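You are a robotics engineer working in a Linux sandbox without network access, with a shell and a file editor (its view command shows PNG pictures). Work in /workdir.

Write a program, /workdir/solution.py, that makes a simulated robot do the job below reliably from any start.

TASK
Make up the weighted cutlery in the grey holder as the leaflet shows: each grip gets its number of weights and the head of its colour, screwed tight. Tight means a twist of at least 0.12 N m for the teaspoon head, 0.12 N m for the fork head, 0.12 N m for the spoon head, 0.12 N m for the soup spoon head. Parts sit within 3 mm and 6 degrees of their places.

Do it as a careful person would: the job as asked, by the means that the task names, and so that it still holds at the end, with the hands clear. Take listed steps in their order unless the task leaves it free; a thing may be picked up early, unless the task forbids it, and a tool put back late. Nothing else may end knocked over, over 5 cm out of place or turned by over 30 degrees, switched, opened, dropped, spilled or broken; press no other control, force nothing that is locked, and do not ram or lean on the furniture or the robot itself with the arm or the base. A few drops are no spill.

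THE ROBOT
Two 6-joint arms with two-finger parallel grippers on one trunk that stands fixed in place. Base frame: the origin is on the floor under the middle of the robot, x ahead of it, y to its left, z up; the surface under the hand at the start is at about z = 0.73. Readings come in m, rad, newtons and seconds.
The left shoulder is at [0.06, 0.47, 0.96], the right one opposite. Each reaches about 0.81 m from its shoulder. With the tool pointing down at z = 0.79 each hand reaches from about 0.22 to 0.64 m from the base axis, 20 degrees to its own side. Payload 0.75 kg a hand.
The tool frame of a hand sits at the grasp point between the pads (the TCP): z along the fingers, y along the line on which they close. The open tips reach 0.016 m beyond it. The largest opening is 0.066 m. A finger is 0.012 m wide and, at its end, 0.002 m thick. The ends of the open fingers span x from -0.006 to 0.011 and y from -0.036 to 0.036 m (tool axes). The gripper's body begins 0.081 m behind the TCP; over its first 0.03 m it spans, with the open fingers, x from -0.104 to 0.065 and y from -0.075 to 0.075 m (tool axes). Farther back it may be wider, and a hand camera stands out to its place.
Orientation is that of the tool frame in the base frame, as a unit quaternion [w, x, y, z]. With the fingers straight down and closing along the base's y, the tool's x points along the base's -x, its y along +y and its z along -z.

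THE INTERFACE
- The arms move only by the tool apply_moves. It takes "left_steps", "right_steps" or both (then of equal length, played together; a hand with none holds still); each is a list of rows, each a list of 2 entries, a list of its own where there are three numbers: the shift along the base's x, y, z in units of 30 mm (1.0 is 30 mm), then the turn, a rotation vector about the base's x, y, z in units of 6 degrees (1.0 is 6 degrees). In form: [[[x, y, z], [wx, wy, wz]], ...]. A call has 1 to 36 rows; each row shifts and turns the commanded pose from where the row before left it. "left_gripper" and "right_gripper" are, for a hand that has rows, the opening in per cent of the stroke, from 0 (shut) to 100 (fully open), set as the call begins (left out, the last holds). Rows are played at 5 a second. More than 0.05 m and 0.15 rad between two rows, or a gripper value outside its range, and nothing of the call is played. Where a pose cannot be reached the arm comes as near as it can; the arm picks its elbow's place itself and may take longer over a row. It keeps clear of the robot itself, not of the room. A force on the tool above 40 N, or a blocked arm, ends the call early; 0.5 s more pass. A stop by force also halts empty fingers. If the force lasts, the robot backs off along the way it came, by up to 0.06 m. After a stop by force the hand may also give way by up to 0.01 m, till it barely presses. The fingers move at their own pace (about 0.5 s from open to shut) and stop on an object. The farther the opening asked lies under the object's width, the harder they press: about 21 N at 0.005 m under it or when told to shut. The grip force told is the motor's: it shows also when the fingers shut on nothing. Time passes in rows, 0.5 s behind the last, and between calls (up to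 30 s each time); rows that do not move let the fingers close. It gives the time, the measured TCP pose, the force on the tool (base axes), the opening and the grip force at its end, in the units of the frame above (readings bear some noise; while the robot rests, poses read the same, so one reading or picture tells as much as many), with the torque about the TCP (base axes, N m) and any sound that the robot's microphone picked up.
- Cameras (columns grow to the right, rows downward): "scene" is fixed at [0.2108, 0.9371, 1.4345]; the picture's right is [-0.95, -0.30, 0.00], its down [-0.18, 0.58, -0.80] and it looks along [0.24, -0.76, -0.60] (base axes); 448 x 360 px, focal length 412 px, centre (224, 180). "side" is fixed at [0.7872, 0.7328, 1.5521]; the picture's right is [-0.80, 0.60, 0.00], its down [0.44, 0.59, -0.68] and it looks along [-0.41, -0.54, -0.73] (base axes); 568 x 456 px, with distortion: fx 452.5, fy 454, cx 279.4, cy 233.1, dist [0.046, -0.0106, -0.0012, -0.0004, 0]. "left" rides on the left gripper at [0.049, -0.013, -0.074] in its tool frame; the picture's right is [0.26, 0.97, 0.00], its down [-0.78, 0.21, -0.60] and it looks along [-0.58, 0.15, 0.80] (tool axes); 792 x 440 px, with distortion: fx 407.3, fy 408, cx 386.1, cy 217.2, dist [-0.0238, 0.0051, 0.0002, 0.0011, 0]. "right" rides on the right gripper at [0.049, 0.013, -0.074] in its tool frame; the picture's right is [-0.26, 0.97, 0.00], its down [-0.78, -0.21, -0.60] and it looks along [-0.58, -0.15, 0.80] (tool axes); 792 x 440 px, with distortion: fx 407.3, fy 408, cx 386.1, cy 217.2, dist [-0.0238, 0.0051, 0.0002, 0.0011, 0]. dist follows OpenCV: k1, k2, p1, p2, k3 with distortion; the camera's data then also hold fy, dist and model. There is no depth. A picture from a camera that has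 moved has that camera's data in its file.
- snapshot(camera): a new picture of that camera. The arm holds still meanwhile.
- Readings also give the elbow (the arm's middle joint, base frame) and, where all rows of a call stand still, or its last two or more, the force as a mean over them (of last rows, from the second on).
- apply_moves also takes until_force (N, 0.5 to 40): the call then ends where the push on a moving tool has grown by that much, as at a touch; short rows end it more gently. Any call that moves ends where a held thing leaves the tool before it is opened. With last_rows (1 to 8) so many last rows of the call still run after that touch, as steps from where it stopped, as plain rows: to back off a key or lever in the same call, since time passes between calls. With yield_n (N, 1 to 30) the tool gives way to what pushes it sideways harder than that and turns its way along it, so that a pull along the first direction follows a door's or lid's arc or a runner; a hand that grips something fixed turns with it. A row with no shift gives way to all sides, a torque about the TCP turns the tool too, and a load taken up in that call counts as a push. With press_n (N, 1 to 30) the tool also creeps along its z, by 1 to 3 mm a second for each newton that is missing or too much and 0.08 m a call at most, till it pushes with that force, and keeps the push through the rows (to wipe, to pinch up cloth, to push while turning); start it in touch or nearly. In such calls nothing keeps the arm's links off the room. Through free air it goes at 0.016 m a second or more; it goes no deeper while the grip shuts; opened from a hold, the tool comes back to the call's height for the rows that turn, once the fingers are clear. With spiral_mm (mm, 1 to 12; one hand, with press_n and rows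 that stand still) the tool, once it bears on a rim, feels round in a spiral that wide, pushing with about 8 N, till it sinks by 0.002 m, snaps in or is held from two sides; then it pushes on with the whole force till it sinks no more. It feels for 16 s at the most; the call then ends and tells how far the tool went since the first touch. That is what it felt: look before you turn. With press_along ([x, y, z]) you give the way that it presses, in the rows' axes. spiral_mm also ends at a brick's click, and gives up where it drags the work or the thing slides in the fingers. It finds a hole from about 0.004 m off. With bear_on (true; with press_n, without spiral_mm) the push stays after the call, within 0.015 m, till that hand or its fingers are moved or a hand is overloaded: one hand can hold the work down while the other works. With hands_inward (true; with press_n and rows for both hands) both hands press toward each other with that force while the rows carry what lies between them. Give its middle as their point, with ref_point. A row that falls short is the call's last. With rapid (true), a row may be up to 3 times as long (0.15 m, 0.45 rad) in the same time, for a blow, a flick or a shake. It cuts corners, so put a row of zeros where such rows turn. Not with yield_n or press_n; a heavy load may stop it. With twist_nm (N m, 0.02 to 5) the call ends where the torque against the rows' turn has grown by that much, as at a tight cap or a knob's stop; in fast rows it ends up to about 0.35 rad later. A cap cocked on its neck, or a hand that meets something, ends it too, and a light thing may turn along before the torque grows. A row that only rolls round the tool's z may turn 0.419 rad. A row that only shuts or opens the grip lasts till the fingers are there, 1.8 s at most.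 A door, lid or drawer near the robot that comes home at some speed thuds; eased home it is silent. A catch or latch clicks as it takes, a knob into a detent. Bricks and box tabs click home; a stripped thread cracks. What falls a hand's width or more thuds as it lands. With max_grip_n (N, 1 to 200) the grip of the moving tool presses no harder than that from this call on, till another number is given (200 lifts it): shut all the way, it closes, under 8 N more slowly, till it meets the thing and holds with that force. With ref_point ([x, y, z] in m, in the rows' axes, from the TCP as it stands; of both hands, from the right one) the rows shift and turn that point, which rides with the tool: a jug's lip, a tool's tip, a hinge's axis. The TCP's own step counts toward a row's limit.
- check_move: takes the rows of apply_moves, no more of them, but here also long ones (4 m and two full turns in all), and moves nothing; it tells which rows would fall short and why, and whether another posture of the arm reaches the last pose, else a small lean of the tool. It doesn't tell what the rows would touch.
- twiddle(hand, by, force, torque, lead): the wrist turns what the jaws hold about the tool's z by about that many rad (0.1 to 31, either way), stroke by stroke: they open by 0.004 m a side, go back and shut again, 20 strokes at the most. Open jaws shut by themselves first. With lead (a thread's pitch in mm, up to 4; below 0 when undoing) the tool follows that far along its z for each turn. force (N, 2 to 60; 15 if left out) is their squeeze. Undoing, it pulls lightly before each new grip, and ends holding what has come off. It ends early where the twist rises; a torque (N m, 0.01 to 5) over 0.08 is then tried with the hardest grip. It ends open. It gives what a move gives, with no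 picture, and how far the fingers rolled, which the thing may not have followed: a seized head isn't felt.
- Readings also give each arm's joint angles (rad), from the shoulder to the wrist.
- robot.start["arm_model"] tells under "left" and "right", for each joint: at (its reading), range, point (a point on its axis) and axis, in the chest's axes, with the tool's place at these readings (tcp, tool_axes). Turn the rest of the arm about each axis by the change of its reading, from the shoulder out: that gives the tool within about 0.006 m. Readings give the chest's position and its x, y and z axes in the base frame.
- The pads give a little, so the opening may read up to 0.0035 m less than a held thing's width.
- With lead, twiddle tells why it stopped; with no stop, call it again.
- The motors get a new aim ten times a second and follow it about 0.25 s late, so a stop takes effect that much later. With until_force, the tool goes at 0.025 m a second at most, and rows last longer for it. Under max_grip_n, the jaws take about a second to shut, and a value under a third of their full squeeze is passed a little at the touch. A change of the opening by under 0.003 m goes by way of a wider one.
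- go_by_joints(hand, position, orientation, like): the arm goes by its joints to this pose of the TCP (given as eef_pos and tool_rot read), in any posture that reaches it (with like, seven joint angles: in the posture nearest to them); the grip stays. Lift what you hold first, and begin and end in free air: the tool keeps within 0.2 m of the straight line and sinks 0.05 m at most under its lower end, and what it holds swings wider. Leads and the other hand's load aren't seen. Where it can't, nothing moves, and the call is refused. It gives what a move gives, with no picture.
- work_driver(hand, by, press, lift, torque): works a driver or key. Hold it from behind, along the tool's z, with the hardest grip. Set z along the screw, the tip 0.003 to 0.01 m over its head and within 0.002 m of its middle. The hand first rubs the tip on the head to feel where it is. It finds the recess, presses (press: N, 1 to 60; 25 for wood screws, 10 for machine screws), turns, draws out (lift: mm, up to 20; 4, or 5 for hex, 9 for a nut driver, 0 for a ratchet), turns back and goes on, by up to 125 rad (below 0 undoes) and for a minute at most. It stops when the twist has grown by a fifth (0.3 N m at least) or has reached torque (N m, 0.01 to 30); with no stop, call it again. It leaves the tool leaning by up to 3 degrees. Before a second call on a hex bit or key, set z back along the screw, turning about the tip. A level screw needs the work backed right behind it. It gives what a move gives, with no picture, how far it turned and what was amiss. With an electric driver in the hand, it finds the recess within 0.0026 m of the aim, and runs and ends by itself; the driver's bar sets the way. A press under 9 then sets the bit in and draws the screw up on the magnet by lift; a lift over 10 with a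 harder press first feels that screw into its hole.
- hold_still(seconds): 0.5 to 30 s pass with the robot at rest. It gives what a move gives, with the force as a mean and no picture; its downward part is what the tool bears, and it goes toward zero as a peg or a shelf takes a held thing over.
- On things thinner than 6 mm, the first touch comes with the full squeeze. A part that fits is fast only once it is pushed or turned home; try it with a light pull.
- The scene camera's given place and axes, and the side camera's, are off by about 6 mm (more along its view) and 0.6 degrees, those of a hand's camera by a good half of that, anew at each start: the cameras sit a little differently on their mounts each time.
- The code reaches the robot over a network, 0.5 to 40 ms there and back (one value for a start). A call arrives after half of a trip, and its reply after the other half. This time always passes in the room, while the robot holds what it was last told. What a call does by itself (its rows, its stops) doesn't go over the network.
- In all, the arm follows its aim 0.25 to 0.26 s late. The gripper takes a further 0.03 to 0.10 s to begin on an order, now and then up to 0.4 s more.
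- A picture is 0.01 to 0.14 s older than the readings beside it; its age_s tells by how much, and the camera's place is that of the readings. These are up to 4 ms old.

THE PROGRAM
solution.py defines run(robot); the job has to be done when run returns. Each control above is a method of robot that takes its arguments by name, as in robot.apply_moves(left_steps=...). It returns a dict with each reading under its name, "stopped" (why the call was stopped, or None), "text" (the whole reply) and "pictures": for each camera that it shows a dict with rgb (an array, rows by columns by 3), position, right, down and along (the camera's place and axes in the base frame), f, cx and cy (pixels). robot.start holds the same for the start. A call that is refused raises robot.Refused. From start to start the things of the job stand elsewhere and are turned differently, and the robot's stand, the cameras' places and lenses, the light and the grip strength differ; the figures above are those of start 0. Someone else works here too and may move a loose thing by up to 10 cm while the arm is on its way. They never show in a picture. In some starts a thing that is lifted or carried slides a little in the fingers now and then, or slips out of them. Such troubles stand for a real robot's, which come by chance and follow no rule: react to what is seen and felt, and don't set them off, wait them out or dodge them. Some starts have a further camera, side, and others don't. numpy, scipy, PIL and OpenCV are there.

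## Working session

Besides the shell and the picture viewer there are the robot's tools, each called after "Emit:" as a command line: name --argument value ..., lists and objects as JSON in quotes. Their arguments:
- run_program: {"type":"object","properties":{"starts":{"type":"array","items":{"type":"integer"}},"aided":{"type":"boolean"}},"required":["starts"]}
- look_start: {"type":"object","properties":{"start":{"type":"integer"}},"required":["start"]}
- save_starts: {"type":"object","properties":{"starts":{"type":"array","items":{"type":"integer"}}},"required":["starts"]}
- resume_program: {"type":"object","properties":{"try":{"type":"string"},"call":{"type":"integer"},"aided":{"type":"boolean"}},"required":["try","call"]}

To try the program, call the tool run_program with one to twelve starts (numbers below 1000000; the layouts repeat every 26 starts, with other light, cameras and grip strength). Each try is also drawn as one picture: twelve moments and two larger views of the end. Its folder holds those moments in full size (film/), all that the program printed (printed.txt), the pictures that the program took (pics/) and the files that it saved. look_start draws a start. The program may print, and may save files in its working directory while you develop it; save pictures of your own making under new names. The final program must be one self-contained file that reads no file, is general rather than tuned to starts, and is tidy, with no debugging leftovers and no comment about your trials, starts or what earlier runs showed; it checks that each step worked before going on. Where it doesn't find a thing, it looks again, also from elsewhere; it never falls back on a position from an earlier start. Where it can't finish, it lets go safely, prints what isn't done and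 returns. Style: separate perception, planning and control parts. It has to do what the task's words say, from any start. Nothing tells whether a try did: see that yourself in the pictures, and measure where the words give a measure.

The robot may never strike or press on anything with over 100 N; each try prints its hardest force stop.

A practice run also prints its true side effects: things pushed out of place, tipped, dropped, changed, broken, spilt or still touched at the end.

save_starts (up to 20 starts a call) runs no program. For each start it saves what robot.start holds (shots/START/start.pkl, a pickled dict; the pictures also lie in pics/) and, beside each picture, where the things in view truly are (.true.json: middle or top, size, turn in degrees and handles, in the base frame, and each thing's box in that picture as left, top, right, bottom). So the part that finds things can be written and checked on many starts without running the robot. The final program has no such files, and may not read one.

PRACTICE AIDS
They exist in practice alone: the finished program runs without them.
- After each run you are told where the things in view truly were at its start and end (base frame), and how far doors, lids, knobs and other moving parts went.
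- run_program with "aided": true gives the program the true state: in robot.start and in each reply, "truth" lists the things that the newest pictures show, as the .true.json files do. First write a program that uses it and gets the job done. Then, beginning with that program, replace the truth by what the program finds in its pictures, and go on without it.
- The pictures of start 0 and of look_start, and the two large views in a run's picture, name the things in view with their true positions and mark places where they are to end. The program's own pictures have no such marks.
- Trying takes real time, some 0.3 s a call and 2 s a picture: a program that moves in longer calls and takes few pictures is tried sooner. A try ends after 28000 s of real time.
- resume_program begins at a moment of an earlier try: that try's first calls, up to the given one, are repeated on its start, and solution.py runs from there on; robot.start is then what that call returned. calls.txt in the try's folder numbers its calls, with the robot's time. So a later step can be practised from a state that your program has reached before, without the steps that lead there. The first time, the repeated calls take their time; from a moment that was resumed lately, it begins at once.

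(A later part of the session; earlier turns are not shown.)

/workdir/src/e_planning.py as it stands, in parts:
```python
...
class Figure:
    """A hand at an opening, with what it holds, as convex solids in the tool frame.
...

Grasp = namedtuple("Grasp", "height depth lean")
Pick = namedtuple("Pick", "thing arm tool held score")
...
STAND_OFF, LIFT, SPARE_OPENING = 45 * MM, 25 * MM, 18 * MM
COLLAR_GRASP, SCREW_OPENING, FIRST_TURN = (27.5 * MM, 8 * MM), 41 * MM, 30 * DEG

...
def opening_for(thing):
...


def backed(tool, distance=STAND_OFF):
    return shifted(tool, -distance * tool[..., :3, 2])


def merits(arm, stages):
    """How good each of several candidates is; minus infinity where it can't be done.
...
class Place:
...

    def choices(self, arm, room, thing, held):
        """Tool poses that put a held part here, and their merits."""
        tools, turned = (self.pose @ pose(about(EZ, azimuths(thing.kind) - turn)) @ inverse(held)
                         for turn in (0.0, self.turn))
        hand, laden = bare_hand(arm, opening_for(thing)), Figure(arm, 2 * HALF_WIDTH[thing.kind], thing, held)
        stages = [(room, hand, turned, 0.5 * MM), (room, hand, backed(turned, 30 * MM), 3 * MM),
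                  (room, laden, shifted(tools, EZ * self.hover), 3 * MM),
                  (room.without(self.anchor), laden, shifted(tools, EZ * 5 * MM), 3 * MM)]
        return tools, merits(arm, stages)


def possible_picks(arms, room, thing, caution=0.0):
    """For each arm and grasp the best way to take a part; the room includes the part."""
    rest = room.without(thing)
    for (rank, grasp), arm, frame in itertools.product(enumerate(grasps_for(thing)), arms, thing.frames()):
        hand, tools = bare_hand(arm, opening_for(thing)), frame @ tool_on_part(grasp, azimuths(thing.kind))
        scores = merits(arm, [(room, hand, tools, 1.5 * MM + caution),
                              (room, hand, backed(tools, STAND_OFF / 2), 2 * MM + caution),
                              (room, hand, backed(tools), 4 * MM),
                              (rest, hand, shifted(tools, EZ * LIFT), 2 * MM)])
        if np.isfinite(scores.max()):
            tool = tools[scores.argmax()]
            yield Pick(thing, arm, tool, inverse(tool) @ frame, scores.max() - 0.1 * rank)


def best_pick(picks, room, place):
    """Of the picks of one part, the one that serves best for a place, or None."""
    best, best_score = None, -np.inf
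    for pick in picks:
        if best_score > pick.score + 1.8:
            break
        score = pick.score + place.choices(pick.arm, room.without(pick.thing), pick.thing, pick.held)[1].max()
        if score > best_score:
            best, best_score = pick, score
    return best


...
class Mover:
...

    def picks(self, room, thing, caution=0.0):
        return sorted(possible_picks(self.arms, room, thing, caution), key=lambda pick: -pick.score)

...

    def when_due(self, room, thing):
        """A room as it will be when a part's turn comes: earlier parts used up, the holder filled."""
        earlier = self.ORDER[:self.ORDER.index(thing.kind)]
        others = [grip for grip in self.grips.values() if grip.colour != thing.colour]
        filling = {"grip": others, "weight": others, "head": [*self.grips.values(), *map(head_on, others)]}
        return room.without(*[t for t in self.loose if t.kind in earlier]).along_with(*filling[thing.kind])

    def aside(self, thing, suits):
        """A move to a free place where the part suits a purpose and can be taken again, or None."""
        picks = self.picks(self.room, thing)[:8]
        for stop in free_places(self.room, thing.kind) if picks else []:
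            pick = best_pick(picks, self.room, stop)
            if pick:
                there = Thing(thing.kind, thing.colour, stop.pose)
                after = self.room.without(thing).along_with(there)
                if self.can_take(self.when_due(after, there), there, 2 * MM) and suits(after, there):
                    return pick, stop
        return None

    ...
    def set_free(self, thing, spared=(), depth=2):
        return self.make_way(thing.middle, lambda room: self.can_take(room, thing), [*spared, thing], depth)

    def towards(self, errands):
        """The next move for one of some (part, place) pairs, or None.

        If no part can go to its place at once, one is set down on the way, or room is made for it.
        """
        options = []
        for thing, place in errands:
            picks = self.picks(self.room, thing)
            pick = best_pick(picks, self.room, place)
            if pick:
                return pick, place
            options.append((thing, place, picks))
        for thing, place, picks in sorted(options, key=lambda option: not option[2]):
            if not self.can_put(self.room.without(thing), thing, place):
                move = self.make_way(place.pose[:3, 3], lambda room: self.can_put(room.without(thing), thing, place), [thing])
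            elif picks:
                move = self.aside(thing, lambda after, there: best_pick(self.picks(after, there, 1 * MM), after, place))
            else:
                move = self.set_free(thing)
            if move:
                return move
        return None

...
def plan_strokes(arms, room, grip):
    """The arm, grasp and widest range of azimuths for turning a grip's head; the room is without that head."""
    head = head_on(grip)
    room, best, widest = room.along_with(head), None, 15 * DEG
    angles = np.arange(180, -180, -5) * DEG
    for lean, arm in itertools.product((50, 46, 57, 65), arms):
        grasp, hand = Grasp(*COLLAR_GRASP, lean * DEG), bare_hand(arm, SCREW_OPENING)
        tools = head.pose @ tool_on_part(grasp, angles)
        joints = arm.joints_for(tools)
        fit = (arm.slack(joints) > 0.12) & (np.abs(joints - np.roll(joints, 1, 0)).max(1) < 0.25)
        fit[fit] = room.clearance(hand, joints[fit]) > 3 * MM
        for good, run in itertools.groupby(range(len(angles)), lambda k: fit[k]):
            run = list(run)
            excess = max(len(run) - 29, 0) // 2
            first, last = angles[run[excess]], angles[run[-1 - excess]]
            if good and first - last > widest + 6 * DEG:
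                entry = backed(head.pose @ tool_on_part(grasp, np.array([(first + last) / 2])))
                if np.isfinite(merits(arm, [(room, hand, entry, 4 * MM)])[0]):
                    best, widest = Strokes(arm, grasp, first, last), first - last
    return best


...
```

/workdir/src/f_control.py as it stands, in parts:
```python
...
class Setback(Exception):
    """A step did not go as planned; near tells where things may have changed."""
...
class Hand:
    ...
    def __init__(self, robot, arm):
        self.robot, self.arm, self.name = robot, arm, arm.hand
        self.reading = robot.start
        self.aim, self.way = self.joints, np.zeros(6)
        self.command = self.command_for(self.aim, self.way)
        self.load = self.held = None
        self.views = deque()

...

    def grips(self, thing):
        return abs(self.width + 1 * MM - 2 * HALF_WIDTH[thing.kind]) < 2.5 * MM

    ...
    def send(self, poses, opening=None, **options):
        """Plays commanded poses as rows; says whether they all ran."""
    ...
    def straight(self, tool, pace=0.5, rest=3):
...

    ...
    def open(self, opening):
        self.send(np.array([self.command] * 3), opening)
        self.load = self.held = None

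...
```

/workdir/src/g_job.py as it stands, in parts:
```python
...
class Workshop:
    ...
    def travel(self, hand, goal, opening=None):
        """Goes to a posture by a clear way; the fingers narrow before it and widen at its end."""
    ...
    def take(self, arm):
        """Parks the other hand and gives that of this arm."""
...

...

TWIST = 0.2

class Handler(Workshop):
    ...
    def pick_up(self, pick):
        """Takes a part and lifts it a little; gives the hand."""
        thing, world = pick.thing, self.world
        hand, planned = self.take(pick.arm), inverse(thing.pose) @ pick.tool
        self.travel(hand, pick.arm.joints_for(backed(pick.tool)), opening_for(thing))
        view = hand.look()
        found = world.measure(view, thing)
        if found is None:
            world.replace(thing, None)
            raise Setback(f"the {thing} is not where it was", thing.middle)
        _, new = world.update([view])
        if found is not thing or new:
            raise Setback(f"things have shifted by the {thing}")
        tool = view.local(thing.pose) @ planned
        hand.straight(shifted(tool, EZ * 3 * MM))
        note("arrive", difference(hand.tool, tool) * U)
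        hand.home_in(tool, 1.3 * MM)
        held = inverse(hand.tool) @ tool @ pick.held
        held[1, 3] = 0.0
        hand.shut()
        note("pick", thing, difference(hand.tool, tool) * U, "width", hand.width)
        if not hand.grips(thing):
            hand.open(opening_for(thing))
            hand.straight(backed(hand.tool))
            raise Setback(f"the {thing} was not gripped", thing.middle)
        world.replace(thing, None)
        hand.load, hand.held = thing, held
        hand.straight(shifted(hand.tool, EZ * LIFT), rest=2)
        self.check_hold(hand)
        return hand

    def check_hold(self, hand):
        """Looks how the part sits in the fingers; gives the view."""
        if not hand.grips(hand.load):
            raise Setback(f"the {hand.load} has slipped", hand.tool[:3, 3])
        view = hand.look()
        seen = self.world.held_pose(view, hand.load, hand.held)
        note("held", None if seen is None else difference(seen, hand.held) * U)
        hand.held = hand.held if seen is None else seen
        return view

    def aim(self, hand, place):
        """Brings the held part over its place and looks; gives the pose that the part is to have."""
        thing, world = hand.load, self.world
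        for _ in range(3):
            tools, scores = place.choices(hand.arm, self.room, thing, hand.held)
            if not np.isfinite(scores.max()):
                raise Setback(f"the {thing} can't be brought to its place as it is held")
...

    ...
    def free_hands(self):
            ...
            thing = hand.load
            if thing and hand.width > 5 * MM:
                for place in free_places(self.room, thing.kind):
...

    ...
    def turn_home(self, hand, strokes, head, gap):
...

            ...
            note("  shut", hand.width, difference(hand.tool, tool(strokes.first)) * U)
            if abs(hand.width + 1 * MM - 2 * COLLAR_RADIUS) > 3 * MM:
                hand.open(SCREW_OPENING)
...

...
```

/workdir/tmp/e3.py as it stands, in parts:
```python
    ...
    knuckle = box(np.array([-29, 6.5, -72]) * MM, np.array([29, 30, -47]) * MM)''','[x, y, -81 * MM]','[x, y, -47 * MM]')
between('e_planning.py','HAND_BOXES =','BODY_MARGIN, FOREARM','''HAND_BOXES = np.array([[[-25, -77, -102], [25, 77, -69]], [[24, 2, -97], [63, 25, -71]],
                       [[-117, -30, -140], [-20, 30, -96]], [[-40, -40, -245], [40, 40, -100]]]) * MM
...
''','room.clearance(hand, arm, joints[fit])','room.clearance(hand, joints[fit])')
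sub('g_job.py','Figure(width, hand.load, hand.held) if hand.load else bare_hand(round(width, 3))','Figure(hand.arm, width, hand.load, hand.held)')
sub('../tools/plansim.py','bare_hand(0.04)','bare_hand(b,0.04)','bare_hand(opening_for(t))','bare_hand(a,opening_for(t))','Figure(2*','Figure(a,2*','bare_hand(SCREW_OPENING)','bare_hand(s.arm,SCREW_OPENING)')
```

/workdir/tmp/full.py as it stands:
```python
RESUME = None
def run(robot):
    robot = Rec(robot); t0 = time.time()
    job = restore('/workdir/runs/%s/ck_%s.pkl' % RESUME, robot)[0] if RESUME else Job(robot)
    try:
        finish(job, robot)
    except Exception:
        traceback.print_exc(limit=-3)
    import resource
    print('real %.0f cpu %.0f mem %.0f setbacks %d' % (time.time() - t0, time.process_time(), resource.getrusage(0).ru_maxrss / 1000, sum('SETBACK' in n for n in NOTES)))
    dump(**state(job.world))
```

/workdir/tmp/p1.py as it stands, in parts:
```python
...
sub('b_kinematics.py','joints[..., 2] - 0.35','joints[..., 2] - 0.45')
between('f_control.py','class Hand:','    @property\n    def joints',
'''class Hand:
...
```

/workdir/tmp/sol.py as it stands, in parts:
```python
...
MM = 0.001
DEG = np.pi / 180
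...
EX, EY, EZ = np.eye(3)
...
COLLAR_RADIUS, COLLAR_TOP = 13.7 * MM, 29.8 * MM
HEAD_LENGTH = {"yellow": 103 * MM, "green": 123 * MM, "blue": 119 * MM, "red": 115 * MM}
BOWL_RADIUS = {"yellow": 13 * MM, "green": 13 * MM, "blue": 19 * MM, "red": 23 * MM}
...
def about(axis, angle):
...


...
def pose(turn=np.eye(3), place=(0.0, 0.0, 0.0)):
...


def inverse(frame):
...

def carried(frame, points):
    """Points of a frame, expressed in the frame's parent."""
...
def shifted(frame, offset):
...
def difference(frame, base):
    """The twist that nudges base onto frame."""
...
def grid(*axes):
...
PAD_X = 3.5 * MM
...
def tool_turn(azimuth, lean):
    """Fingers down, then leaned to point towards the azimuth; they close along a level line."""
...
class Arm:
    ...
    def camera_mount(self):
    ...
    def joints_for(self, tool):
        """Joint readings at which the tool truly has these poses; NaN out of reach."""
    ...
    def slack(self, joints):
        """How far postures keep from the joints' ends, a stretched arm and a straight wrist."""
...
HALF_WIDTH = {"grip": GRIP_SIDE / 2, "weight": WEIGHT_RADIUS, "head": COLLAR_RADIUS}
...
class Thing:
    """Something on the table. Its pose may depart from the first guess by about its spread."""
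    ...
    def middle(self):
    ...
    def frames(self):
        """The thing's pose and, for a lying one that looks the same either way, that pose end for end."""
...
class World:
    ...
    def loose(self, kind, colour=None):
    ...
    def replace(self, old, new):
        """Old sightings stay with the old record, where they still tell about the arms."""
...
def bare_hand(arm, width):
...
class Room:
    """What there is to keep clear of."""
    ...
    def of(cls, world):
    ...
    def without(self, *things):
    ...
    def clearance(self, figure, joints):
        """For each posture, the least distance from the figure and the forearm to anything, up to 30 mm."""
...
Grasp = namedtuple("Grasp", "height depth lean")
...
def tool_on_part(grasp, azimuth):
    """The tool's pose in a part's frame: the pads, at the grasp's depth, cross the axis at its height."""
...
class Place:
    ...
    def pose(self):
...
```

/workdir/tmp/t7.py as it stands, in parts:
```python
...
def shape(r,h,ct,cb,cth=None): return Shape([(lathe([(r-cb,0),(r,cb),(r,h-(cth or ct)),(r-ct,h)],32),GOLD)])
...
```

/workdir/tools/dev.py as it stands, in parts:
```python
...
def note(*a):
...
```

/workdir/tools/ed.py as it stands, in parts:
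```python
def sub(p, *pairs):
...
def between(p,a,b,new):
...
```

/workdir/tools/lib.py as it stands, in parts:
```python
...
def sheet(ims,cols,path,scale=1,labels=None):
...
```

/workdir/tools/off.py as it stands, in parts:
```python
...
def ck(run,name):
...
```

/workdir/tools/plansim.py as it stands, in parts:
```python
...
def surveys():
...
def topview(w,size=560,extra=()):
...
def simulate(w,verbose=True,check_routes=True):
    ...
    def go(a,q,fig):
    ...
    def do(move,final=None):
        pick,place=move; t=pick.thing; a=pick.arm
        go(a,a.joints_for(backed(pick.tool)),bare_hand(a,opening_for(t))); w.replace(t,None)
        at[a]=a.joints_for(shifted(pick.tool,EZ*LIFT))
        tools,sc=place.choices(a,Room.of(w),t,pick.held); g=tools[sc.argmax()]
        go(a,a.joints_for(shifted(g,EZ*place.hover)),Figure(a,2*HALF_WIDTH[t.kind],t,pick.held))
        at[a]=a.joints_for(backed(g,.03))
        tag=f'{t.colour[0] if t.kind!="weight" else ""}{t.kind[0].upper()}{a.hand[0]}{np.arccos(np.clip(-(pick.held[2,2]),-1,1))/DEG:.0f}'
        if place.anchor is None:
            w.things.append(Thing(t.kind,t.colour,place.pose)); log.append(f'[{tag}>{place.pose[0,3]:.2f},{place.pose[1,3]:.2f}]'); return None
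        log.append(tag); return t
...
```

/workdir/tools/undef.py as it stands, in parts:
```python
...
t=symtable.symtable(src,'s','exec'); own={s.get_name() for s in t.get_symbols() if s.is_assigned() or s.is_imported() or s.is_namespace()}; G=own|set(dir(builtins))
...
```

View /workdir/tmp/v.png

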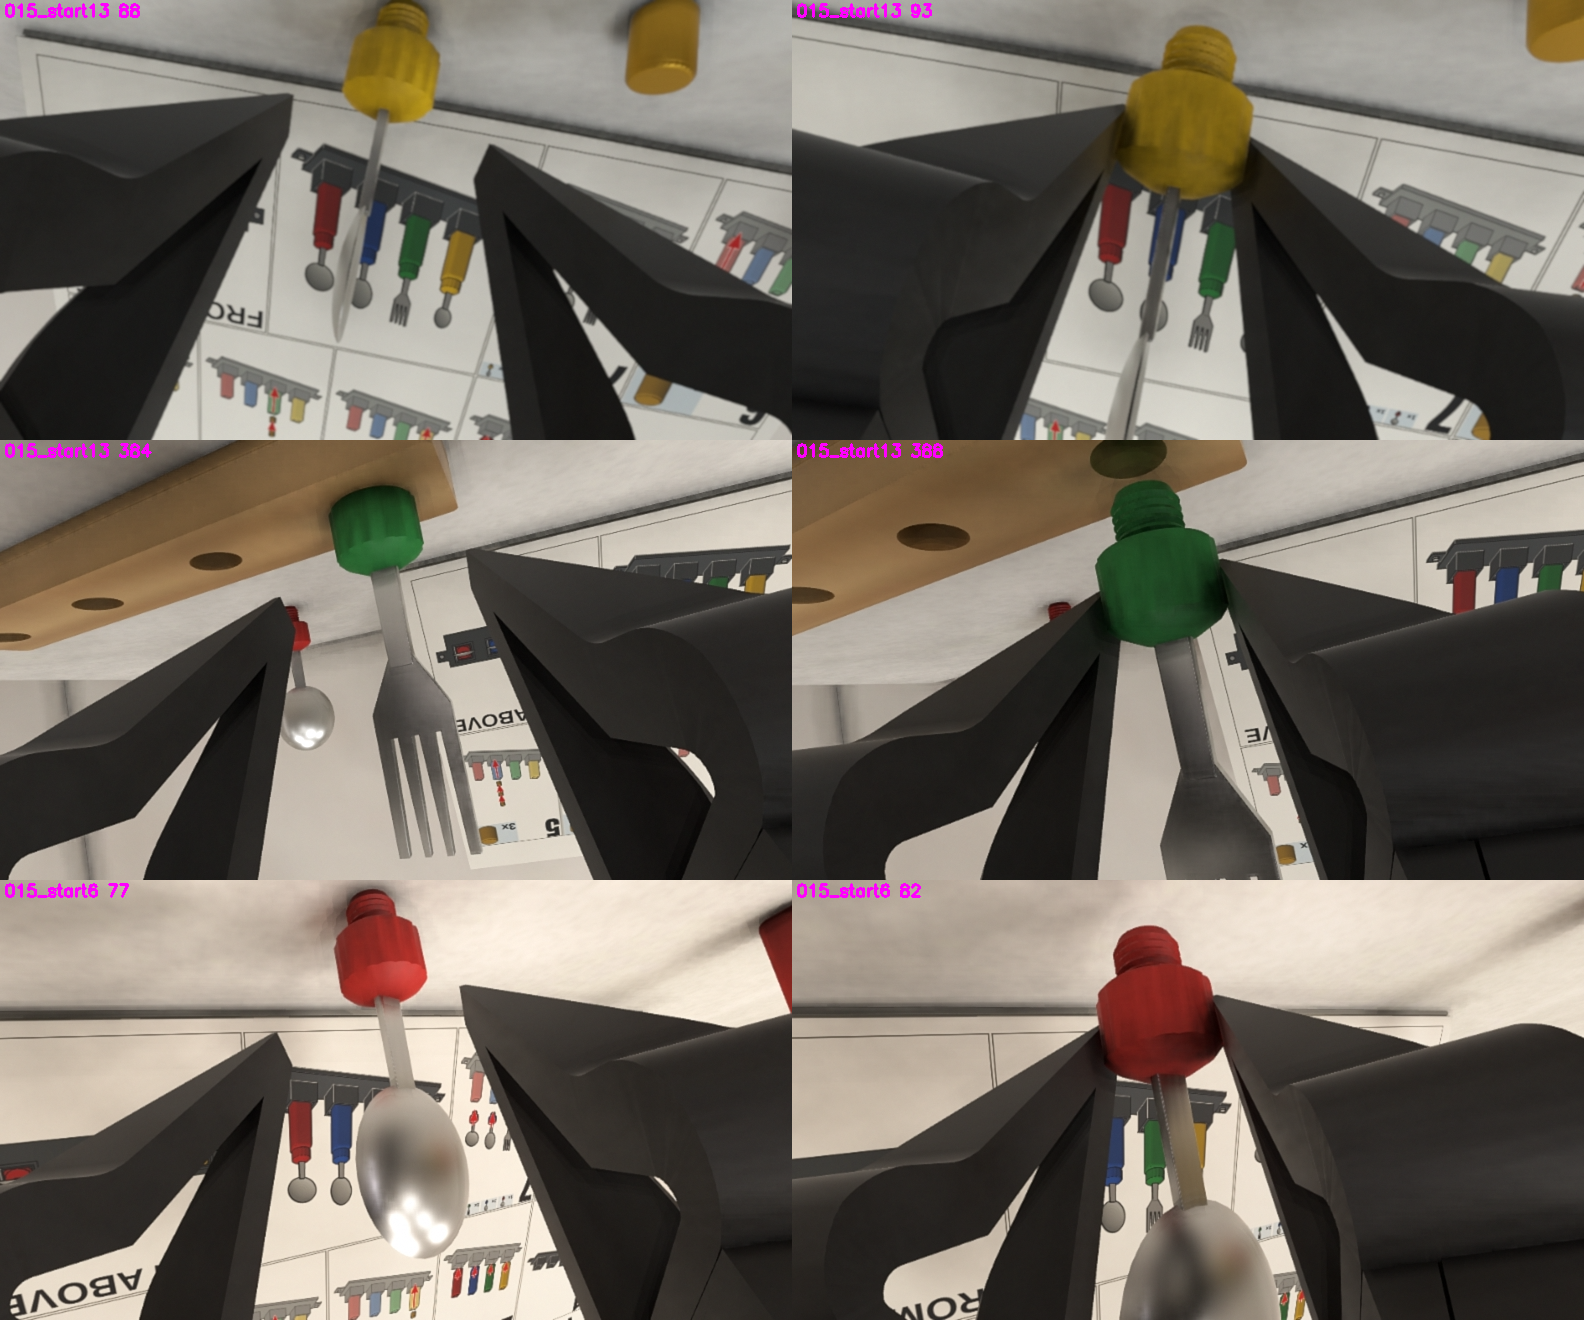

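```bash
cd /workdir; cat > tmp/t12.py <<'E'
from plansim import *
R=surveys()
def best(w,t,grasps,op):
    room=Room.of(w); room=room.without(*[x for x in w.things if x.kind in HALF_WIDTH]); out=[]
    for g in grasps:
        for arm in w.arms.values():
            az=np.arange(0,360,3)*DEG; q=arm.joints_for(t.pose@tool_on_part(g,az)); s=arm.slack(q); ok=s>-.05
            if ok.any():
                c=room.clearance(bare_hand(arm,op),q[ok]); m=np.minimum(c/.005,s[ok]/.06); k=m.argmax(); out.append((m[k],c[k]*1000,s[ok][k],arm.hand[0],g.lean/DEG,az[ok][k]/DEG,q[ok][k]))
    out.sort(key=lambda o:-o[0]); return ' '.join(f'{a:.1f}mm slack {s:.2f}({b}{l:.0f}@{z:.0f}) {q}' for m,a,s,b,l,z,q in out[:1])
for s,c in ((4,'red'),(0,'red'),(3,'red'),(12,'red'),(5,'yellow')):
    w=ck(R[s],'survey')[0].world; t=w.loose('head',c)[0]; print(s,t.pose[:3,3],w.arms['left'].low,w.arms['left'].high)
    for h,d,op in((28,11,38),(45,10,25),(52,11,25),(56,12,25),(70,10,50),(85,10,55)): print('   ',h,d,op,best(w,t,[Grasp(h*MM,d*MM,l*DEG) for l in range(36,86,2)],op*MM))
E
./py tmp/t12.py
```

```text
4 [0.67 0.01 0.73] [-3.05 -1.82  0.03 -3.05 -1.83 -3.05] [3.05 1.22 3.11 3.05 2.2  3.05]
    28 11 38 
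    45 10 25 
    52 11 25 12.9mm slack -0.03(l62@324) [ 0.64  1.25  0.7  -0.09  0.12  0.13]
    56 12 25 6.9mm slack -0.01(l66@330) [ 0.67  1.24  0.76 -1.48  0.14  1.58]
    70 10 50 25.7mm slack 0.01(l62@321) [ 0.62  1.22  0.71  0.33  0.16 -0.31]
    85 10 55 30.0mm slack 0.04(l66@315) [ 0.59  1.19  0.76  1.26  0.19 -1.29]
0 [0.43 0.11 0.74] [-3.05 -1.82  0.03 -3.05 -1.83 -3.05] [3.05 1.22 3.11 3.05 2.2  3.05]
    28 11 38 9.5mm slack 0.34(l50@0) [ 1.05  0.71  1.81 -1.56  0.72  2.3 ]
    45 10 25 15.4mm slack 0.44(l48@0) [ 1.04  0.66  1.8  -1.46  0.69  2.19]
    52 11 25 21.6mm slack 0.48(l38@0) [ 0.99  0.61  1.74 -1.09  0.63  1.79]
    56 12 25 25.8mm slack 0.49(l36@0) [ 0.98  0.6   1.73 -1.    0.64  1.7 ]
    70 10 50 30.0mm slack 0.50(l36@0) [ 0.98  0.57  1.72 -0.97  0.65  1.66]
    85 10 55 30.0mm slack 0.53(l36@0) [ 0.98  0.54  1.72 -0.94  0.68  1.61]
3 [ 0.5  -0.03  0.73] [-3.05 -1.82  0.03 -3.05 -1.83 -3.05] [3.05 1.22 3.11 3.05 2.2  3.05]
    28 11 38 1.1mm slack 0.12(l36@348) [ 0.95  1.1   0.84 -0.57  0.78  1.09]
    45 10 25 10.4mm slack 0.28(r36@0) [ 0.94  0.94  1.11 -0.72  0.78  1.36]
    52 11 25 15.8mm slack 0.29(r36@0) [ 0.94  0.93  1.12 -0.71  0.79  1.35]
    56 12 25 19.0mm slack 0.30(r36@0) [ 0.94  0.92  1.12 -0.7   0.79  1.35]
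    70 10 50 28.2mm slack 0.35(r50@3) [ 0.99  0.87  1.3  -1.16  0.7   1.75]
    85 10 55 30.0mm slack 0.37(r36@3) [ 0.93  0.85  1.15 -0.67  0.79  1.26]
12 [0.51 0.06 0.73] [-3.05 -1.82  0.03 -3.05 -1.83 -3.05] [3.05 1.22 3.11 3.05 2.2  3.05]
    28 11 38 4.3mm slack 0.08(r36@36) [ 0.92  1.14  0.77 -0.3   0.63  0.52]
    45 10 25 11.8mm slack 0.35(l36@0) [ 0.86  0.88  1.25 -0.7   0.74  1.43]
    52 11 25 17.2mm slack 0.36(l36@0) [ 0.86  0.86  1.26 -0.69  0.75  1.42]
    56 12 25 20.4mm slack 0.37(l36@0) [ 0.86  0.85  1.26 -0.68  0.76  1.41]
    70 10 50 30.0mm slack 0.39(l36@0) [ 0.86  0.83  1.25 -0.66  0.78  1.38]
    85 10 55 30.0mm slack 0.42(l36@0) [ 0.86  0.8   1.25 -0.64  0.8   1.35]
5 [0.66 0.05 0.73] [-3.05 -1.82  0.03 -3.05 -1.83 -3.05] [3.05 1.22 3.11 3.05 2.2  3.05]
    28 11 38 10.2mm slack 0.04(l52@324) [ 0.63  1.19  0.83  0.05  0.19 -0.12]
    45 10 25 22.5mm slack 0.07(l52@321) [ 0.62  1.16  0.84  0.24  0.23 -0.34]
    52 11 25 20.4mm slack 0.09(l52@330) [ 0.66  1.13  0.85 -0.37  0.24  0.37]
    56 12 25 8.6mm slack 0.10(l62@339) [ 0.72  1.12  0.97 -1.65  0.25  1.75]
    70 10 50 30.0mm slack 0.12(l54@315) [ 0.59  1.11  0.87  0.6   0.28 -0.77]
    85 10 55 30.0mm slack 0.14(l54@336) [ 0.69  1.08  0.87 -0.7   0.3   0.76]
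```

```bash
cd /workdir; cp -r src tmp/src_bak1; cat > tmp/e1.py <<'E'
from ed import *
between('e_planning.py','Grasp = namedtuple','def backed(','''Grasp = namedtuple("Grasp", "height depth widths opening lean")
Pick = namedtuple("Pick", "thing arm grasp tool held score")
Strokes = namedtuple("Strokes", "arm grasp first last")
STAND_OFF, LIFT, FIRST_TURN = 45 * MM, 25 * MM, 30 * DEG
WIDTHS = {"grip": (24.5, 29.5), "weight": (12, 17), "head": (23.5, 29)}
CLEAR_OF_BOWL = {"yellow": 33, "green": 38, "blue": 42, "red": 45}


def tool_on_part(grasp, azimuth):
    """The tool's pose in a part's frame: the pads, at the grasp's depth, cross the axis at its height."""
    turn = tool_turn(azimuth, grasp.lean)
    return pose(turn, EZ * grasp.height - turn @ np.array([PAD_X, 0, grasp.depth]))


def grasps(height, depth, widths, opening, leans):
    """Grasps from sizes in mm and leans in degrees. The widths bound what the shut fingers may read."""
    return [Grasp(height * MM, depth * MM, np.multiply(widths, MM), opening * MM, lean * DEG) for lean in leans]


def collar_leans(head, leans=(50, 46, 55, 42, 60, 38, 65, 34)):
    return [lean for lean in leans if lean >= CLEAR_OF_BOWL[head.colour]]


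def usual_grasps(thing):
    """Ways to hold a part firmly enough to fit it, the most natural first."""
    if thing.upright:
        height, depth = {"grip": (92, 2), "weight": (14.5, 10), "head": (26, 8)}[thing.kind]
        leans = collar_leans(thing) if thing.kind == "head" else [10, 0, 20, 30, -10, 38, -20, 45, -30, 52]
    else:
        height, depth = {"grip": (75, 7), "weight": (13, 10), "head": (24, 7)}[thing.kind]
        leans = [50, 55, 60, 45, 70, 80, -40, -50]
    return grasps(height, depth, WIDTHS[thing.kind], 2 * HALF_WIDTH[thing.kind] / MM + 18, leans)


def far_grasps(thing):
    """Ways to fetch a standing part that is hard to get at: by its very top, or a head by stem or bowl."""
    if not thing.upright:
        return []
    if thing.kind != "head":
        height, depth, opening = {"grip": (98, 8, 44), "weight": (17, 12, 26)}[thing.kind]
        return grasps(height, depth, WIDTHS[thing.kind], opening, range(22, 76, 3))
    top, wide = HEAD_LENGTH[thing.colour] / MM, 2 * BOWL_RADIUS[thing.colour] / MM
    return (grasps(46, 10, (0.6, 10), 28, range(52, 70, 4))
            + grasps(top - 22, 8, (0.6, wide + 2), wide + 14, range(40, 76, 4)))


def azimuths(kind, step=10):
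    return np.arange(0, 360, 90 if kind == "grip" else step) * DEG


''')
sub('e_planning.py',
'def choices(self, arm, room, thing, held):','def choices(self, arm, room, thing, grasp, held):',
'hand, laden = bare_hand(arm, opening_for(thing)), Figure(arm, 2 * HALF_WIDTH[thing.kind], thing, held)','hand, laden = bare_hand(arm, grasp.opening), Figure(arm, grasp.widths[1] - 1.5 * MM, thing, held)',
'pick.thing, pick.held)[1].max()','pick.thing, pick.grasp, pick.held)[1].max()',
)
between('e_planning.py','def possible_picks','def best_pick','''def possible_picks(arms, room, thing, caution=0.0, far=False):
    """For each arm and grasp the best way to take a part; the room includes the part."""
    rest, angles = room.without(thing), azimuths(thing.kind, 3 if far else 10)
    choices = far_grasps(thing) if far else usual_grasps(thing)
    for (rank, grasp), arm, frame in itertools.product(enumerate(choices), arms, thing.frames()):
        hand, tools = bare_hand(arm, grasp.opening), frame @ tool_on_part(grasp, angles)
        scores = merits(arm, [(room, hand, tools, 1.5 * MM + caution),
                              (room, hand, backed(tools, STAND_OFF / 2), 2 * MM + caution),
                              (room, hand, backed(tools), 4 * MM),
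                              (rest, hand, shifted(tools, EZ * LIFT), 2 * MM)])
        if np.isfinite(scores.max()):
            tool, cost = tools[scores.argmax()], 20 * grasp.height if far else 0.1 * rank
            yield Pick(thing, arm, grasp, tool, inverse(tool) @ frame, scores.max() - cost)


def vantage(room, pick):
    """The tool pose nearest to the start of a pick's approach from which the camera has the part in view."""
    thing, arm = pick.thing, pick.arm
    tilts, distances = grid(np.arange(0, 50, 10) * DEG, STAND_OFF * np.array([1, 1.7, 2.4])).T
    tools = backed(pick.tool @ pose(about(EY, tilts)), distances[:, None])
    point = carried(thing.pose, EZ * min(pick.grasp.height, 2 * thing.shape.middle[2] - 12 * MM))
    _, down, along = carried(inverse(tools @ arm.camera_mount()), point).T
    clear = np.isfinite(merits(arm, [(room, bare_hand(arm, pick.grasp.opening), tools, 4 * MM)]))
    return tools[np.argmax(clear & (down > -0.38 * along))]


''')
between('e_planning.py','    def picks(self','    def when_due','''    def picks(self, room, thing, caution=0.0, far=False):
        return sorted(possible_picks(self.arms, room, thing, caution, far), key=lambda pick: -pick.score)

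    def can_take(self, room, thing, caution=0.0):
        return any(possible_picks(self.arms, room, thing, caution))

    def can_fetch(self, room, thing):
        return self.can_take(room, thing) or any(possible_picks(self.arms, room, thing, -1 * MM, True))

    def can_put(self, room, thing, place):
        standing = Thing(thing.kind, thing.colour, pose())
        merit = (place.choices(arm, room, standing, grasp, inverse(tool_on_part(grasp, 0.0)))[1].max()
                 for grasp in usual_grasps(standing) for arm in self.arms)
        return any(map(np.isfinite, merit))

''')
sub('e_planning.py',
'picks = self.picks(self.room, thing)[:8]','picks = (self.picks(self.room, thing) or self.picks(self.room, thing, -1 * MM, True))[:8]',
'lambda room: self.can_take(room, thing), [*spared','lambda room: self.can_fetch(room, thing), [*spared',
'''            elif picks:
                move = self.aside(thing, lambda after, there: best_pick(self.picks(after, there, 1 * MM), after, place))
            else:
                move = self.set_free(thing)
''','''            else:
                move = self.aside(thing, lambda after, there: best_pick(self.picks(after, there, 1 * MM), after, place))
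                move = move or self.set_free(thing)
''',
'''    for lean, arm in itertools.product((50, 46, 57, 65), arms):
        grasp, hand = Grasp(*COLLAR_GRASP, lean * DEG), bare_hand(arm, SCREW_OPENING)
        tools = head.pose''','''    for grasp, arm in itertools.product(grasps(27.5, 8, WIDTHS["head"], 41, collar_leans(head)), arms):
        hand, tools = bare_hand(arm, grasp.opening), head.pose''')
sub('f_control.py','self.load = self.held = None\n        self.views','self.load = self.grasp = self.held = None\n        self.views',
'''    def grips(self, thing):
        return abs(self.width + 1 * MM - 2 * HALF_WIDTH[thing.kind]) < 2.5 * MM''','''    def grips(self, grasp):
        return grasp.widths[0] < self.width < grasp.widths[1]''',
'''        self.send(np.array([self.command] * 3), opening)
        self.load = self.held = None''','''        self.send(np.array([self.command] * 3), opening)
        self.load = self.grasp = self.held = None''')
sub('g_job.py',
'''        thing, world = pick.thing, self.world
        hand, planned = self.take(pick.arm), inverse(thing.pose) @ pick.tool
        self.travel(hand, pick.arm.joints_for(backed(pick.tool)), opening_for(thing))
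''','''        thing, grasp, world = pick.thing, pick.grasp, self.world
        hand, planned = self.take(pick.arm), inverse(thing.pose) @ pick.tool
        viewpoint = vantage(self.room, pick)
        self.travel(hand, pick.arm.joints_for(viewpoint), grasp.opening)
''',
'''        hand.straight(shifted(tool, EZ * 3 * MM))
        note("arrive", difference(hand.tool, tool) * U)
''','''        if not np.allclose(viewpoint, backed(pick.tool)):
            self.travel(hand, pick.arm.joints_for(backed(tool)))
        hand.straight(shifted(tool, EZ * 3 * MM))
        note("arrive", difference(hand.tool, tool) * U)
''',
'''        if not hand.grips(thing):
            hand.open(opening_for(thing))
            hand.straight(backed(hand.tool))''','''        if not hand.grips(grasp):
            hand.open(grasp.opening)
            hand.straight(backed(hand.tool))''',
'hand.load, hand.held = thing, held','hand.load, hand.grasp, hand.held = thing, grasp, held',
'if not hand.grips(hand.load):','if not hand.grips(hand.grasp):',
'self.room, thing, hand.held)','self.room, thing, hand.grasp, hand.held)',
'''        if not hand.grips(thing):
            raise Setback(f"the {thing} has slipped"''','''        if not hand.grips(hand.grasp):
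            raise Setback(f"the {thing} has slipped"''',
'''        hand.open(opening_for(thing))
        note("open"''','''        hand.open(hand.grasp.opening)
        note("open"''',
'''            if thing and hand.width > 5 * MM:''','''            if thing and hand.width > hand.grasp.widths[0] / 2:''',
'''                hand.open(opening_for(thing))

    def recover''','''                hand.open(hand.grasp.opening)

    def recover''',
'SCREW_OPENING','strokes.grasp.opening',
'if abs(hand.width + 1 * MM - 2 * COLLAR_RADIUS) > 3 * MM:','if not hand.grips(strokes.grasp):',
'TWIST = 0.2','TWIST = 0.15',
)
s=open('/workdir/tools/plansim.py').read()
s=s.replace("go(a,a.joints_for(backed(pick.tool)),bare_hand(a,opening_for(t)))","go(a,a.joints_for(vantage(Room.of(w),pick)),bare_hand(a,pick.grasp.opening))").replace("place.choices(a,Room.of(w),t,pick.held)","place.choices(a,Room.of(w),t,pick.grasp,pick.held)").replace("Figure(a,2*HALF_WIDTH[t.kind],t,pick.held)","Figure(a,pick.grasp.widths[1]-.0015,t,pick.held)").replace("SCREW_OPENING","s.grasp.opening")
s=s.replace("        if place.anchor is None:\n","        if not any(abs(pick.grasp.height-g.height)<1e-6 for g in usual_grasps(t)): tag+='*%.0f'%(pick.grasp.height/MM)\n        if place.anchor is None:\n")
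open('/workdir/tools/plansim.py','w').write(s)
E
./py tmp/e1.py && python3 tools/build.py tools/dev.py tmp/full.py && python3 tools/undef.py; time ./py tools/plansim.py 2>&1 | cut -c1-420
```

```text
2225 lines
unused copy
unused aligning
unused wrapped
unused os
1 yGl30 gGr45 bGr20 rGr20 Wl20 Wl38 Wl38 Wl52 Wl52 Wr10 Wr0 Wr10 [gHr50>0.35,0.00] Wr30 Wr20 gHl46 (r135) bHr42 (r70) yHr55 (l100) rHr50 (r75) t=26/5
0 [gHr46>0.29,-0.04] yGl10 gGl10 rGl20 [rHr40*93>0.27,0.06] bGl10 Wl0 Wl0 Wl10 Wl10 Wl10 Wl10 Wr20 Wr30 Wr20 Wr20 rHl50 (l55) NOROUTE [bHr46>0.33,0.18] bHl46 (l75) [gHr50>0.37,-0.10] gHl50 (l100) yHl50 (l125) t=33/5
2 [Wr30>0.35,0.00] [Wl10>0.27,-0.04] STUCK:brass weight[0.61 0.01] yGl10 gGl20 bGl38 [rGl38>0.27,0.06] rGr20 Wl20 Wl20 Wl20 Wr30 Wl30 Wr30 Wr20 Wr20 Wr38 FAIL weights red[array([0.61, 0.01])] t=17
3 [rHl40*93>0.33,-0.02] yGl10 gGl10 bGr38 rGl30 Wl0 Wl10 Wl20 Wl10 Wl20 Wl10 Wl38 Wr10 Wr10 Wr10 bHr50 (l70) [gHr38>0.33,0.14] gHl50 (l90) rHr46 (r60) yHl50 (l120) t=22/4
4 [yHl38>0.33,0.02] STUCK:red head[0.67 0.01] yGl10 gGl10 bGl30 rGl45 Wl0 Wl10 Wl10 Wl20 Wl38 Wl20 Wr20 Wr20 Wr20 Wr20 [gHr46>0.37,-0.12] gHl38 (l70) yHl50 (l130) bHr46 (r75) FAIL head red t=21
5 [Wl37*17>0.33,-0.02] [Wr34*17>0.29,-0.10] [bGl38>0.37,-0.14] [yHl52*46>0.35,0.16] yGl10 gGl20 bGr38 [rGl38>0.37,-0.14] rGr20 Wl30 Wl20 Wl20 Wr30 Wr30 Wl30 Wr20 Wr10 Wr38 Wr10 gHr46 (l140) yHl50 (l125) bHr46 (r105) rHr46 (r60) t=29/4
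6 [Wr20>0.27,-0.06] [Wl20>0.33,0.12] [rHr46>0.33,-0.14] yGl10 gGl10 bGr20 rGl38 Wl0 Wl10 Wl10 Wl20 Wl20 Wr10 Wr0 Wr30 Wr10 Wr0 gHr42 (r100) yHl50 (l145) bHr46 (r55) rHr50 (r70) t=26/6
7 [Wr30>0.29,0.04] [Wl20>0.27,-0.08] yGl10 gGl20 bGr10 [rGl10>0.29,0.14] rGr30 Wl10 Wl20 Wl20 Wl30 Wr10 Wr10 Wr0 Wr0 Wr0 Wr0 bHr50 (l95) gHr50 (l110) [yHr46>0.33,0.00] yHl50 (l130) rHr50 (r85) t=24/4
8 yGl10 gGl10 bGl10 rGl20 Wl0 Wl10 Wl0 Wl0 Wl10 Wl0 Wl10 Wr20 Wr20 [Wr10>0.33,0.00] Wl10 rHr46 (l55) [bHr50>0.33,0.00] bHl46 (l75) [gHr50>0.33,0.00] gHl42 (l105) yHl70 (l125) t=25/4
9 [gGl10>0.29,0.02] [Wl38>0.35,-0.16] yGl10 gGl10 bGl30 rGr20 Wl20 Wl10 Wl10 Wl20 Wl38 Wl20 Wr10 Wr0 Wr0 [gHr38>0.33,0.00] Wr38 yHr46 (l110) gHr42 (r105) bHr46 (r55) rHr70 (r70) t=25/6
10 [Wl30>0.27,0.02] [Wl30>0.27,-0.10] yGl10 gGl10 bGl30 rGl30 Wl10 Wl20 Wl10 Wl10 Wl10 Wl10 Wl20 Wl30 Wr30 Wr38 rHl50 (l45) bHl46 (l60) [gHr46>0.35,0.00] gHl50 (l75) [yHr50>0.35,0.00] yHl50 (l110) t=29/3
11 [Wr20>0.27,0.04] STUCK:red head[ 0.6  -0.22] yGl45 gGl20 bGl38 [rGl10>0.33,0.14] rGr30 Wl10 Wl20 Wl30 Wr20 Wr10 Wr10 Wr0 Wr10 Wr0 Wr0 bHr42 (l95) gHr50 (l105) [yHr50>0.35,0.00] yHl50 (l130) FAIL head red t=27
12 [Wl49*17>0.29,0.06] [rHl40*93>0.35,-0.12] yGl10 gGl10 bGl10 rGl30 Wl0 Wl10 Wl0 Wl10 Wl10 Wl10 Wr20 Wr10 Wr10 Wr10 gHr46 (l90) [yHr42>0.33,0.00] yHl50 (l110) bHr46 (r110) rHr50 (r55) t=32/6
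13 [Wl10>0.33,0.00] [Wl20>0.27,-0.08] yGl10 gGl10 bGl10 rGl30 Wl0 Wl20 Wl20 Wl10 Wl10 Wl10 Wr10 Wr20 Wr10 [gHr46>0.33,0.00] Wr30 gHr46 (l90) bHr50 (r105) yHl50 (l115) rHr46 (r55) t=30/6
14 [Wr38>0.33,-0.02] [gGl10>0.27,0.06] [Wl30>0.35,-0.08] yGl10 gGl10 bGl30 rGl38 Wl0 Wl10 Wl10 Wl20 Wl30 Wr10 Wr0 Wr0 Wr0 Wr30 yHr46 (l100) gHr38 (r105) bHr46 (r60) rHr50 (r70) t=33/7
15 [Wr30>0.33,0.00] yGl10 gGr38 bGl38 rGr30 Wl10 Wl20 Wl20 Wl30 Wr10 Wl30 Wr45 Wr0 Wr0 [Wr25*17>0.35,0.00] Wr10 bHr42 (l90) gHr50 (l105) yHl38 (l125) rHr50 (r80) t=33/6
16 [rHr40*93>0.29,-0.04] [Wl37*17>0.29,0.08] yGl10 gGl10 bGl30 rGl45 Wl0 Wl10 Wl10 Wl20 Wl20 Wl20 Wr10 Wr10 Wr20 Wr10 gHr42 (r100) bHr46 (r55) [yHr42>0.33,0.06] yHl50 (l140) rHr50 (r70) t=28/5
17 [Wl45>0.35,0.04] [Wl30>0.27,0.08] bGr30 yGl10 gGl10 rGl30 Wl0 Wl0 Wl0 Wl10 Wl10 Wl10 Wr20 Wr10 Wr30 [gHr38>0.35,0.00] NOROUTE Wr38 gHl42 (l90) bHr50 (r110) [yHr50>0.35,0.00] yHl42 (l120) rHr50 (r55) t=34/5
18 [Wl20>0.35,0.08] [Wl34*17>0.35,-0.10] yGl10 gGl10 bGl30 rGl38 Wl0 Wl30 Wl10 Wl20 Wl20 Wl20 Wr20 Wr20 Wr20 Wr20 [gHr50>0.35,0.00] gHl42 (l70) yHl50 (l130) bHr46 (r75) rHr46 (r45) t=28/4
19 [rHr46>0.27,-0.08] yGl30 gGl20 bGl38 rGr10 Wl10 Wl20 Wl20 Wl30 Wr20 Wr30 Wr0 Wr10 Wr20 Wr0 rHl46 (r90) bHr50 (l95) gHr50 (l110) yHl46 (l130) t=25/6
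20 [Wl34*17>0.29,-0.08] [Wl20>0.35,0.10] STUCK:brass weight[ 0.58 -0.01] yGl10 gGl20 bGl38 [rGl10>0.27,0.08] rGr10 Wl10 Wl30 Wl20 Wl30 Wl30 Wr20 Wr10 Wr20 Wr10 FAIL weights red[array([ 0.58, -0.01])] t=23
21 [Wl20>0.33,-0.04] [Wl10>0.29,0.04] yGl10 gGl20 bGl30 rGl30 Wl10 Wl0 Wl10 Wl30 Wl10 Wl10 Wr10 Wr30 Wr10 [Wr58*17>0.33,0.00] Wr10 gHr46 (l90) yHl42 (l120) bHr50 (r105) rHr50 (r55) t=30/5
22 [Wl20>0.29,0.00] yGl10 gGl10 bGl10 rGl30 Wl0 Wl38 Wl0 Wl10 Wl10 Wl10 Wl20 Wr10 Wr10 Wr10 gHr46 (l90) [yHr38>0.33,0.00] yHl50 (l115) bHr50 (r110) rHr50 (r55) t=28/6
23 [rHl40*93>0.33,-0.04] yGl30 gGl10 bGl20 rGr38 Wl10 Wl30 Wl10 Wl20 Wl20 Wl20 Wl30 Wl30 Wr20 Wr20 [gHr50>0.35,0.06] gHl50 (l75) [yHr50>0.35,0.06] yHl50 (l105) bHr55 (r75) rHr46 (r45) t=30/5
24 [yHl46>0.35,0.00] yGl10 gGl10 bGl30 rGl38 Wl0 Wl10 Wl10 Wl20 Wl30 Wr38 Wr20 Wr30 Wr30 [Wr10>0.29,-0.08] Wr20 [gHr40*101>0.35,-0.10] gHl42 (l70) yHl50 (l130) bHr46 (r75) rHr46 (r50) t=30/5
25 [rHr46>0.33,0.00] yGl30 gGl20 bGl30 [rGl10>0.31,0.10] rGr20 Wl10 Wl20 Wl10 Wl30 Wl30 Wr10 Wr0 Wr30 [gHr46>0.31,-0.10] Wr38 Wr20 bHr50 (l100) gHr46 (l110) [yHr42>0.35,0.16] yHl50 (l135) rHr50 (r85) t=36/6
real	6m18.578s
user	11m54.673s
sys	0m3.660s
```

```bash
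cd /workdir; cat > tmp/t13.py <<'E'
from plansim import *
R=surveys()
def best(w,t,G):
    room=Room.of(w); room=room.without(*[x for x in w.things if x.kind in HALF_WIDTH]); out=[]
    for g in G:
        for arm in w.arms.values():
            az=np.arange(0,360,2)*DEG; T=t.pose@tool_on_part(g,az); q=arm.joints_for(T); s=arm.slack(q); ok=s>-.05
            if ok.any():
                h=bare_hand(arm,g.opening); c=room.clearance(h,q[ok]); m=np.minimum(c/.005,s[ok]/.05); k=m.argmax(); T=T[ok][k]
                oth=[(room.clearance(h,arm.joints_for(x)[None])[0]*1000,arm.slack(arm.joints_for(x))) for x in (backed(T,.0225),backed(T),shifted(T,EZ*LIFT))]
                out.append((m[k],c[k]*1000,s[ok][k],arm.hand[0],g.lean/DEG,az[ok][k]/DEG,q[ok][k],np.array(oth).ravel()))
    out.sort(key=lambda o:-o[0]); return '\n        '.join(f'{a:.1f}mm slack {s:.2f}({b}{l:.0f}@{z:.0f}) {q} {o}' for m,a,s,b,l,z,q,o in out[:2])
ims=[]
for s,k,c,xy in ((4,'head','red',None),(11,'head','red',None),(2,'weight',None,(.61,.01)),(20,'weight',None,(.58,-.01))):
    w=ck(R[s],'survey')[0].world; t=min(w.loose(k,c),key=lambda t:np.linalg.norm(t.pose[:2,3]-xy) if xy else 0); print(s,t.pose[:3,3]*1000,t.pose[:3,2],carried(inverse(w.holder.pose),t.pose[:3,3])*1000)
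    if k=='head' and t.upright:
        for h in (93,100): print('  ',h,best(w,t,grasps(h,8,(0,0),56,range(50,86,2))))
    elif k=='head':
        for h,d in ((24,7),(24,12)): print('  ',h,best(w,t,grasps(h,d,(0,0),45,range(-86,180,4))))
    else:
        for h,d,o in ((17,12,26),(18,13,23)): print('  ',h,best(w,t,grasps(h,d,(0,0),o,range(20,76,1))))
    ims.append((s,topview(w,900)[60:,150:750]))
sheet([i[1][:480] for i in ims],2,'/workdir/tmp/v.png',1,[i[0] for i in ims])
E
./py tmp/t13.py
```

```text
4 [674.    11.24 729.85] [ 0.01 -0.    1.  ] [154.01 -61.59   0.27]
   93 30.0mm slack 0.04(l62@326) [ 0.65  1.18  0.7  -0.26  0.19  0.32] [30.   -0.04 30.   -0.09 30.    0.08]
        30.0mm slack 0.04(l66@332) [ 0.68  1.18  0.75 -1.14  0.2   1.25] [30.    0.03 30.   -0.06 30.    0.06]
   100 30.0mm slack 0.06(l62@320) [ 0.62  1.17  0.71  0.34  0.21 -0.34] [30.   -0.02 30.   -0.07 30.    0.1 ]
        30.0mm slack 0.05(l70@314) [ 0.58  1.17  0.8   1.7   0.2  -1.75] [30.   -0.18 30.   -0.37 30.    0.05]
11 [ 596.88 -224.86  746.62] [ 0.86 -0.5  -0.08] [ 122.64 -198.18   16.58]
   24 5.0mm slack 0.07(r102@0) [ 0.4   1.15  0.68 -0.04  1.26  1.01] [13.9   0.12 23.09  0.16 14.83  0.11]
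        4.8mm slack 0.08(r106@358) [ 0.43  1.14  0.71 -0.13  1.24  1.06] [16.97  0.13 28.17  0.18 15.93  0.12]
   24 8.7mm slack 0.12(r102@2) [ 0.4   1.1   0.76 -0.02  1.2   1.01] [17.27  0.17 27.51  0.22 17.25  0.16]
        8.6mm slack 0.10(r98@4) [0.37 1.12 0.72 0.06 1.23 0.95] [17.89  0.15 24.45  0.2  18.28  0.14]
2 [605.72  14.72 730.09] [ 0. -0.  1.] [ 80.76 -13.65  -0.02]
   17 1.3mm slack 0.02(l38@318) [ 0.7   1.2   0.7   0.02  0.59 -0.12] [12.56  0.14 21.2   0.23 18.39  0.07]
        1.1mm slack 0.01(l42@300) [ 0.63  1.21  0.71  0.49  0.61 -0.81] [ 7.67  0.12 18.34  0.21 13.82  0.06]
   18 2.4mm slack 0.02(l38@326) [ 0.73  1.2   0.7  -0.16  0.6   0.17] [13.33  0.14 19.57  0.23 19.76  0.07]
        1.7mm slack 0.03(l43@300) [ 0.63  1.2   0.75  0.53  0.58 -0.85] [ 7.32  0.13 19.05  0.23 13.49  0.08]
20 [575.79  -5.49 729.99] [-0. -0.  1.] [ 59.89 -25.88  -0.2 ]
   17 0.9mm slack 0.01(r31@30) [ 0.77  1.21  0.63 -0.17  0.76  0.31] [ 5.79  0.12 12.06  0.21 15.66  0.06]
        0.8mm slack 0.01(r30@42) [ 0.73  1.21  0.62  0.01  0.76 -0.03] [ 5.42  0.12 13.18  0.21 14.06  0.06]
   18 2.0mm slack 0.03(r31@50) [ 0.71  1.19  0.66  0.14  0.74 -0.26] [ 6.62  0.13 14.47  0.22 15.16  0.08]
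        2.6mm slack 0.02(l39@292) [ 0.66  1.2   0.7   0.48  0.69 -0.82] [11.25  0.12 18.47  0.21 13.95  0.07]
```

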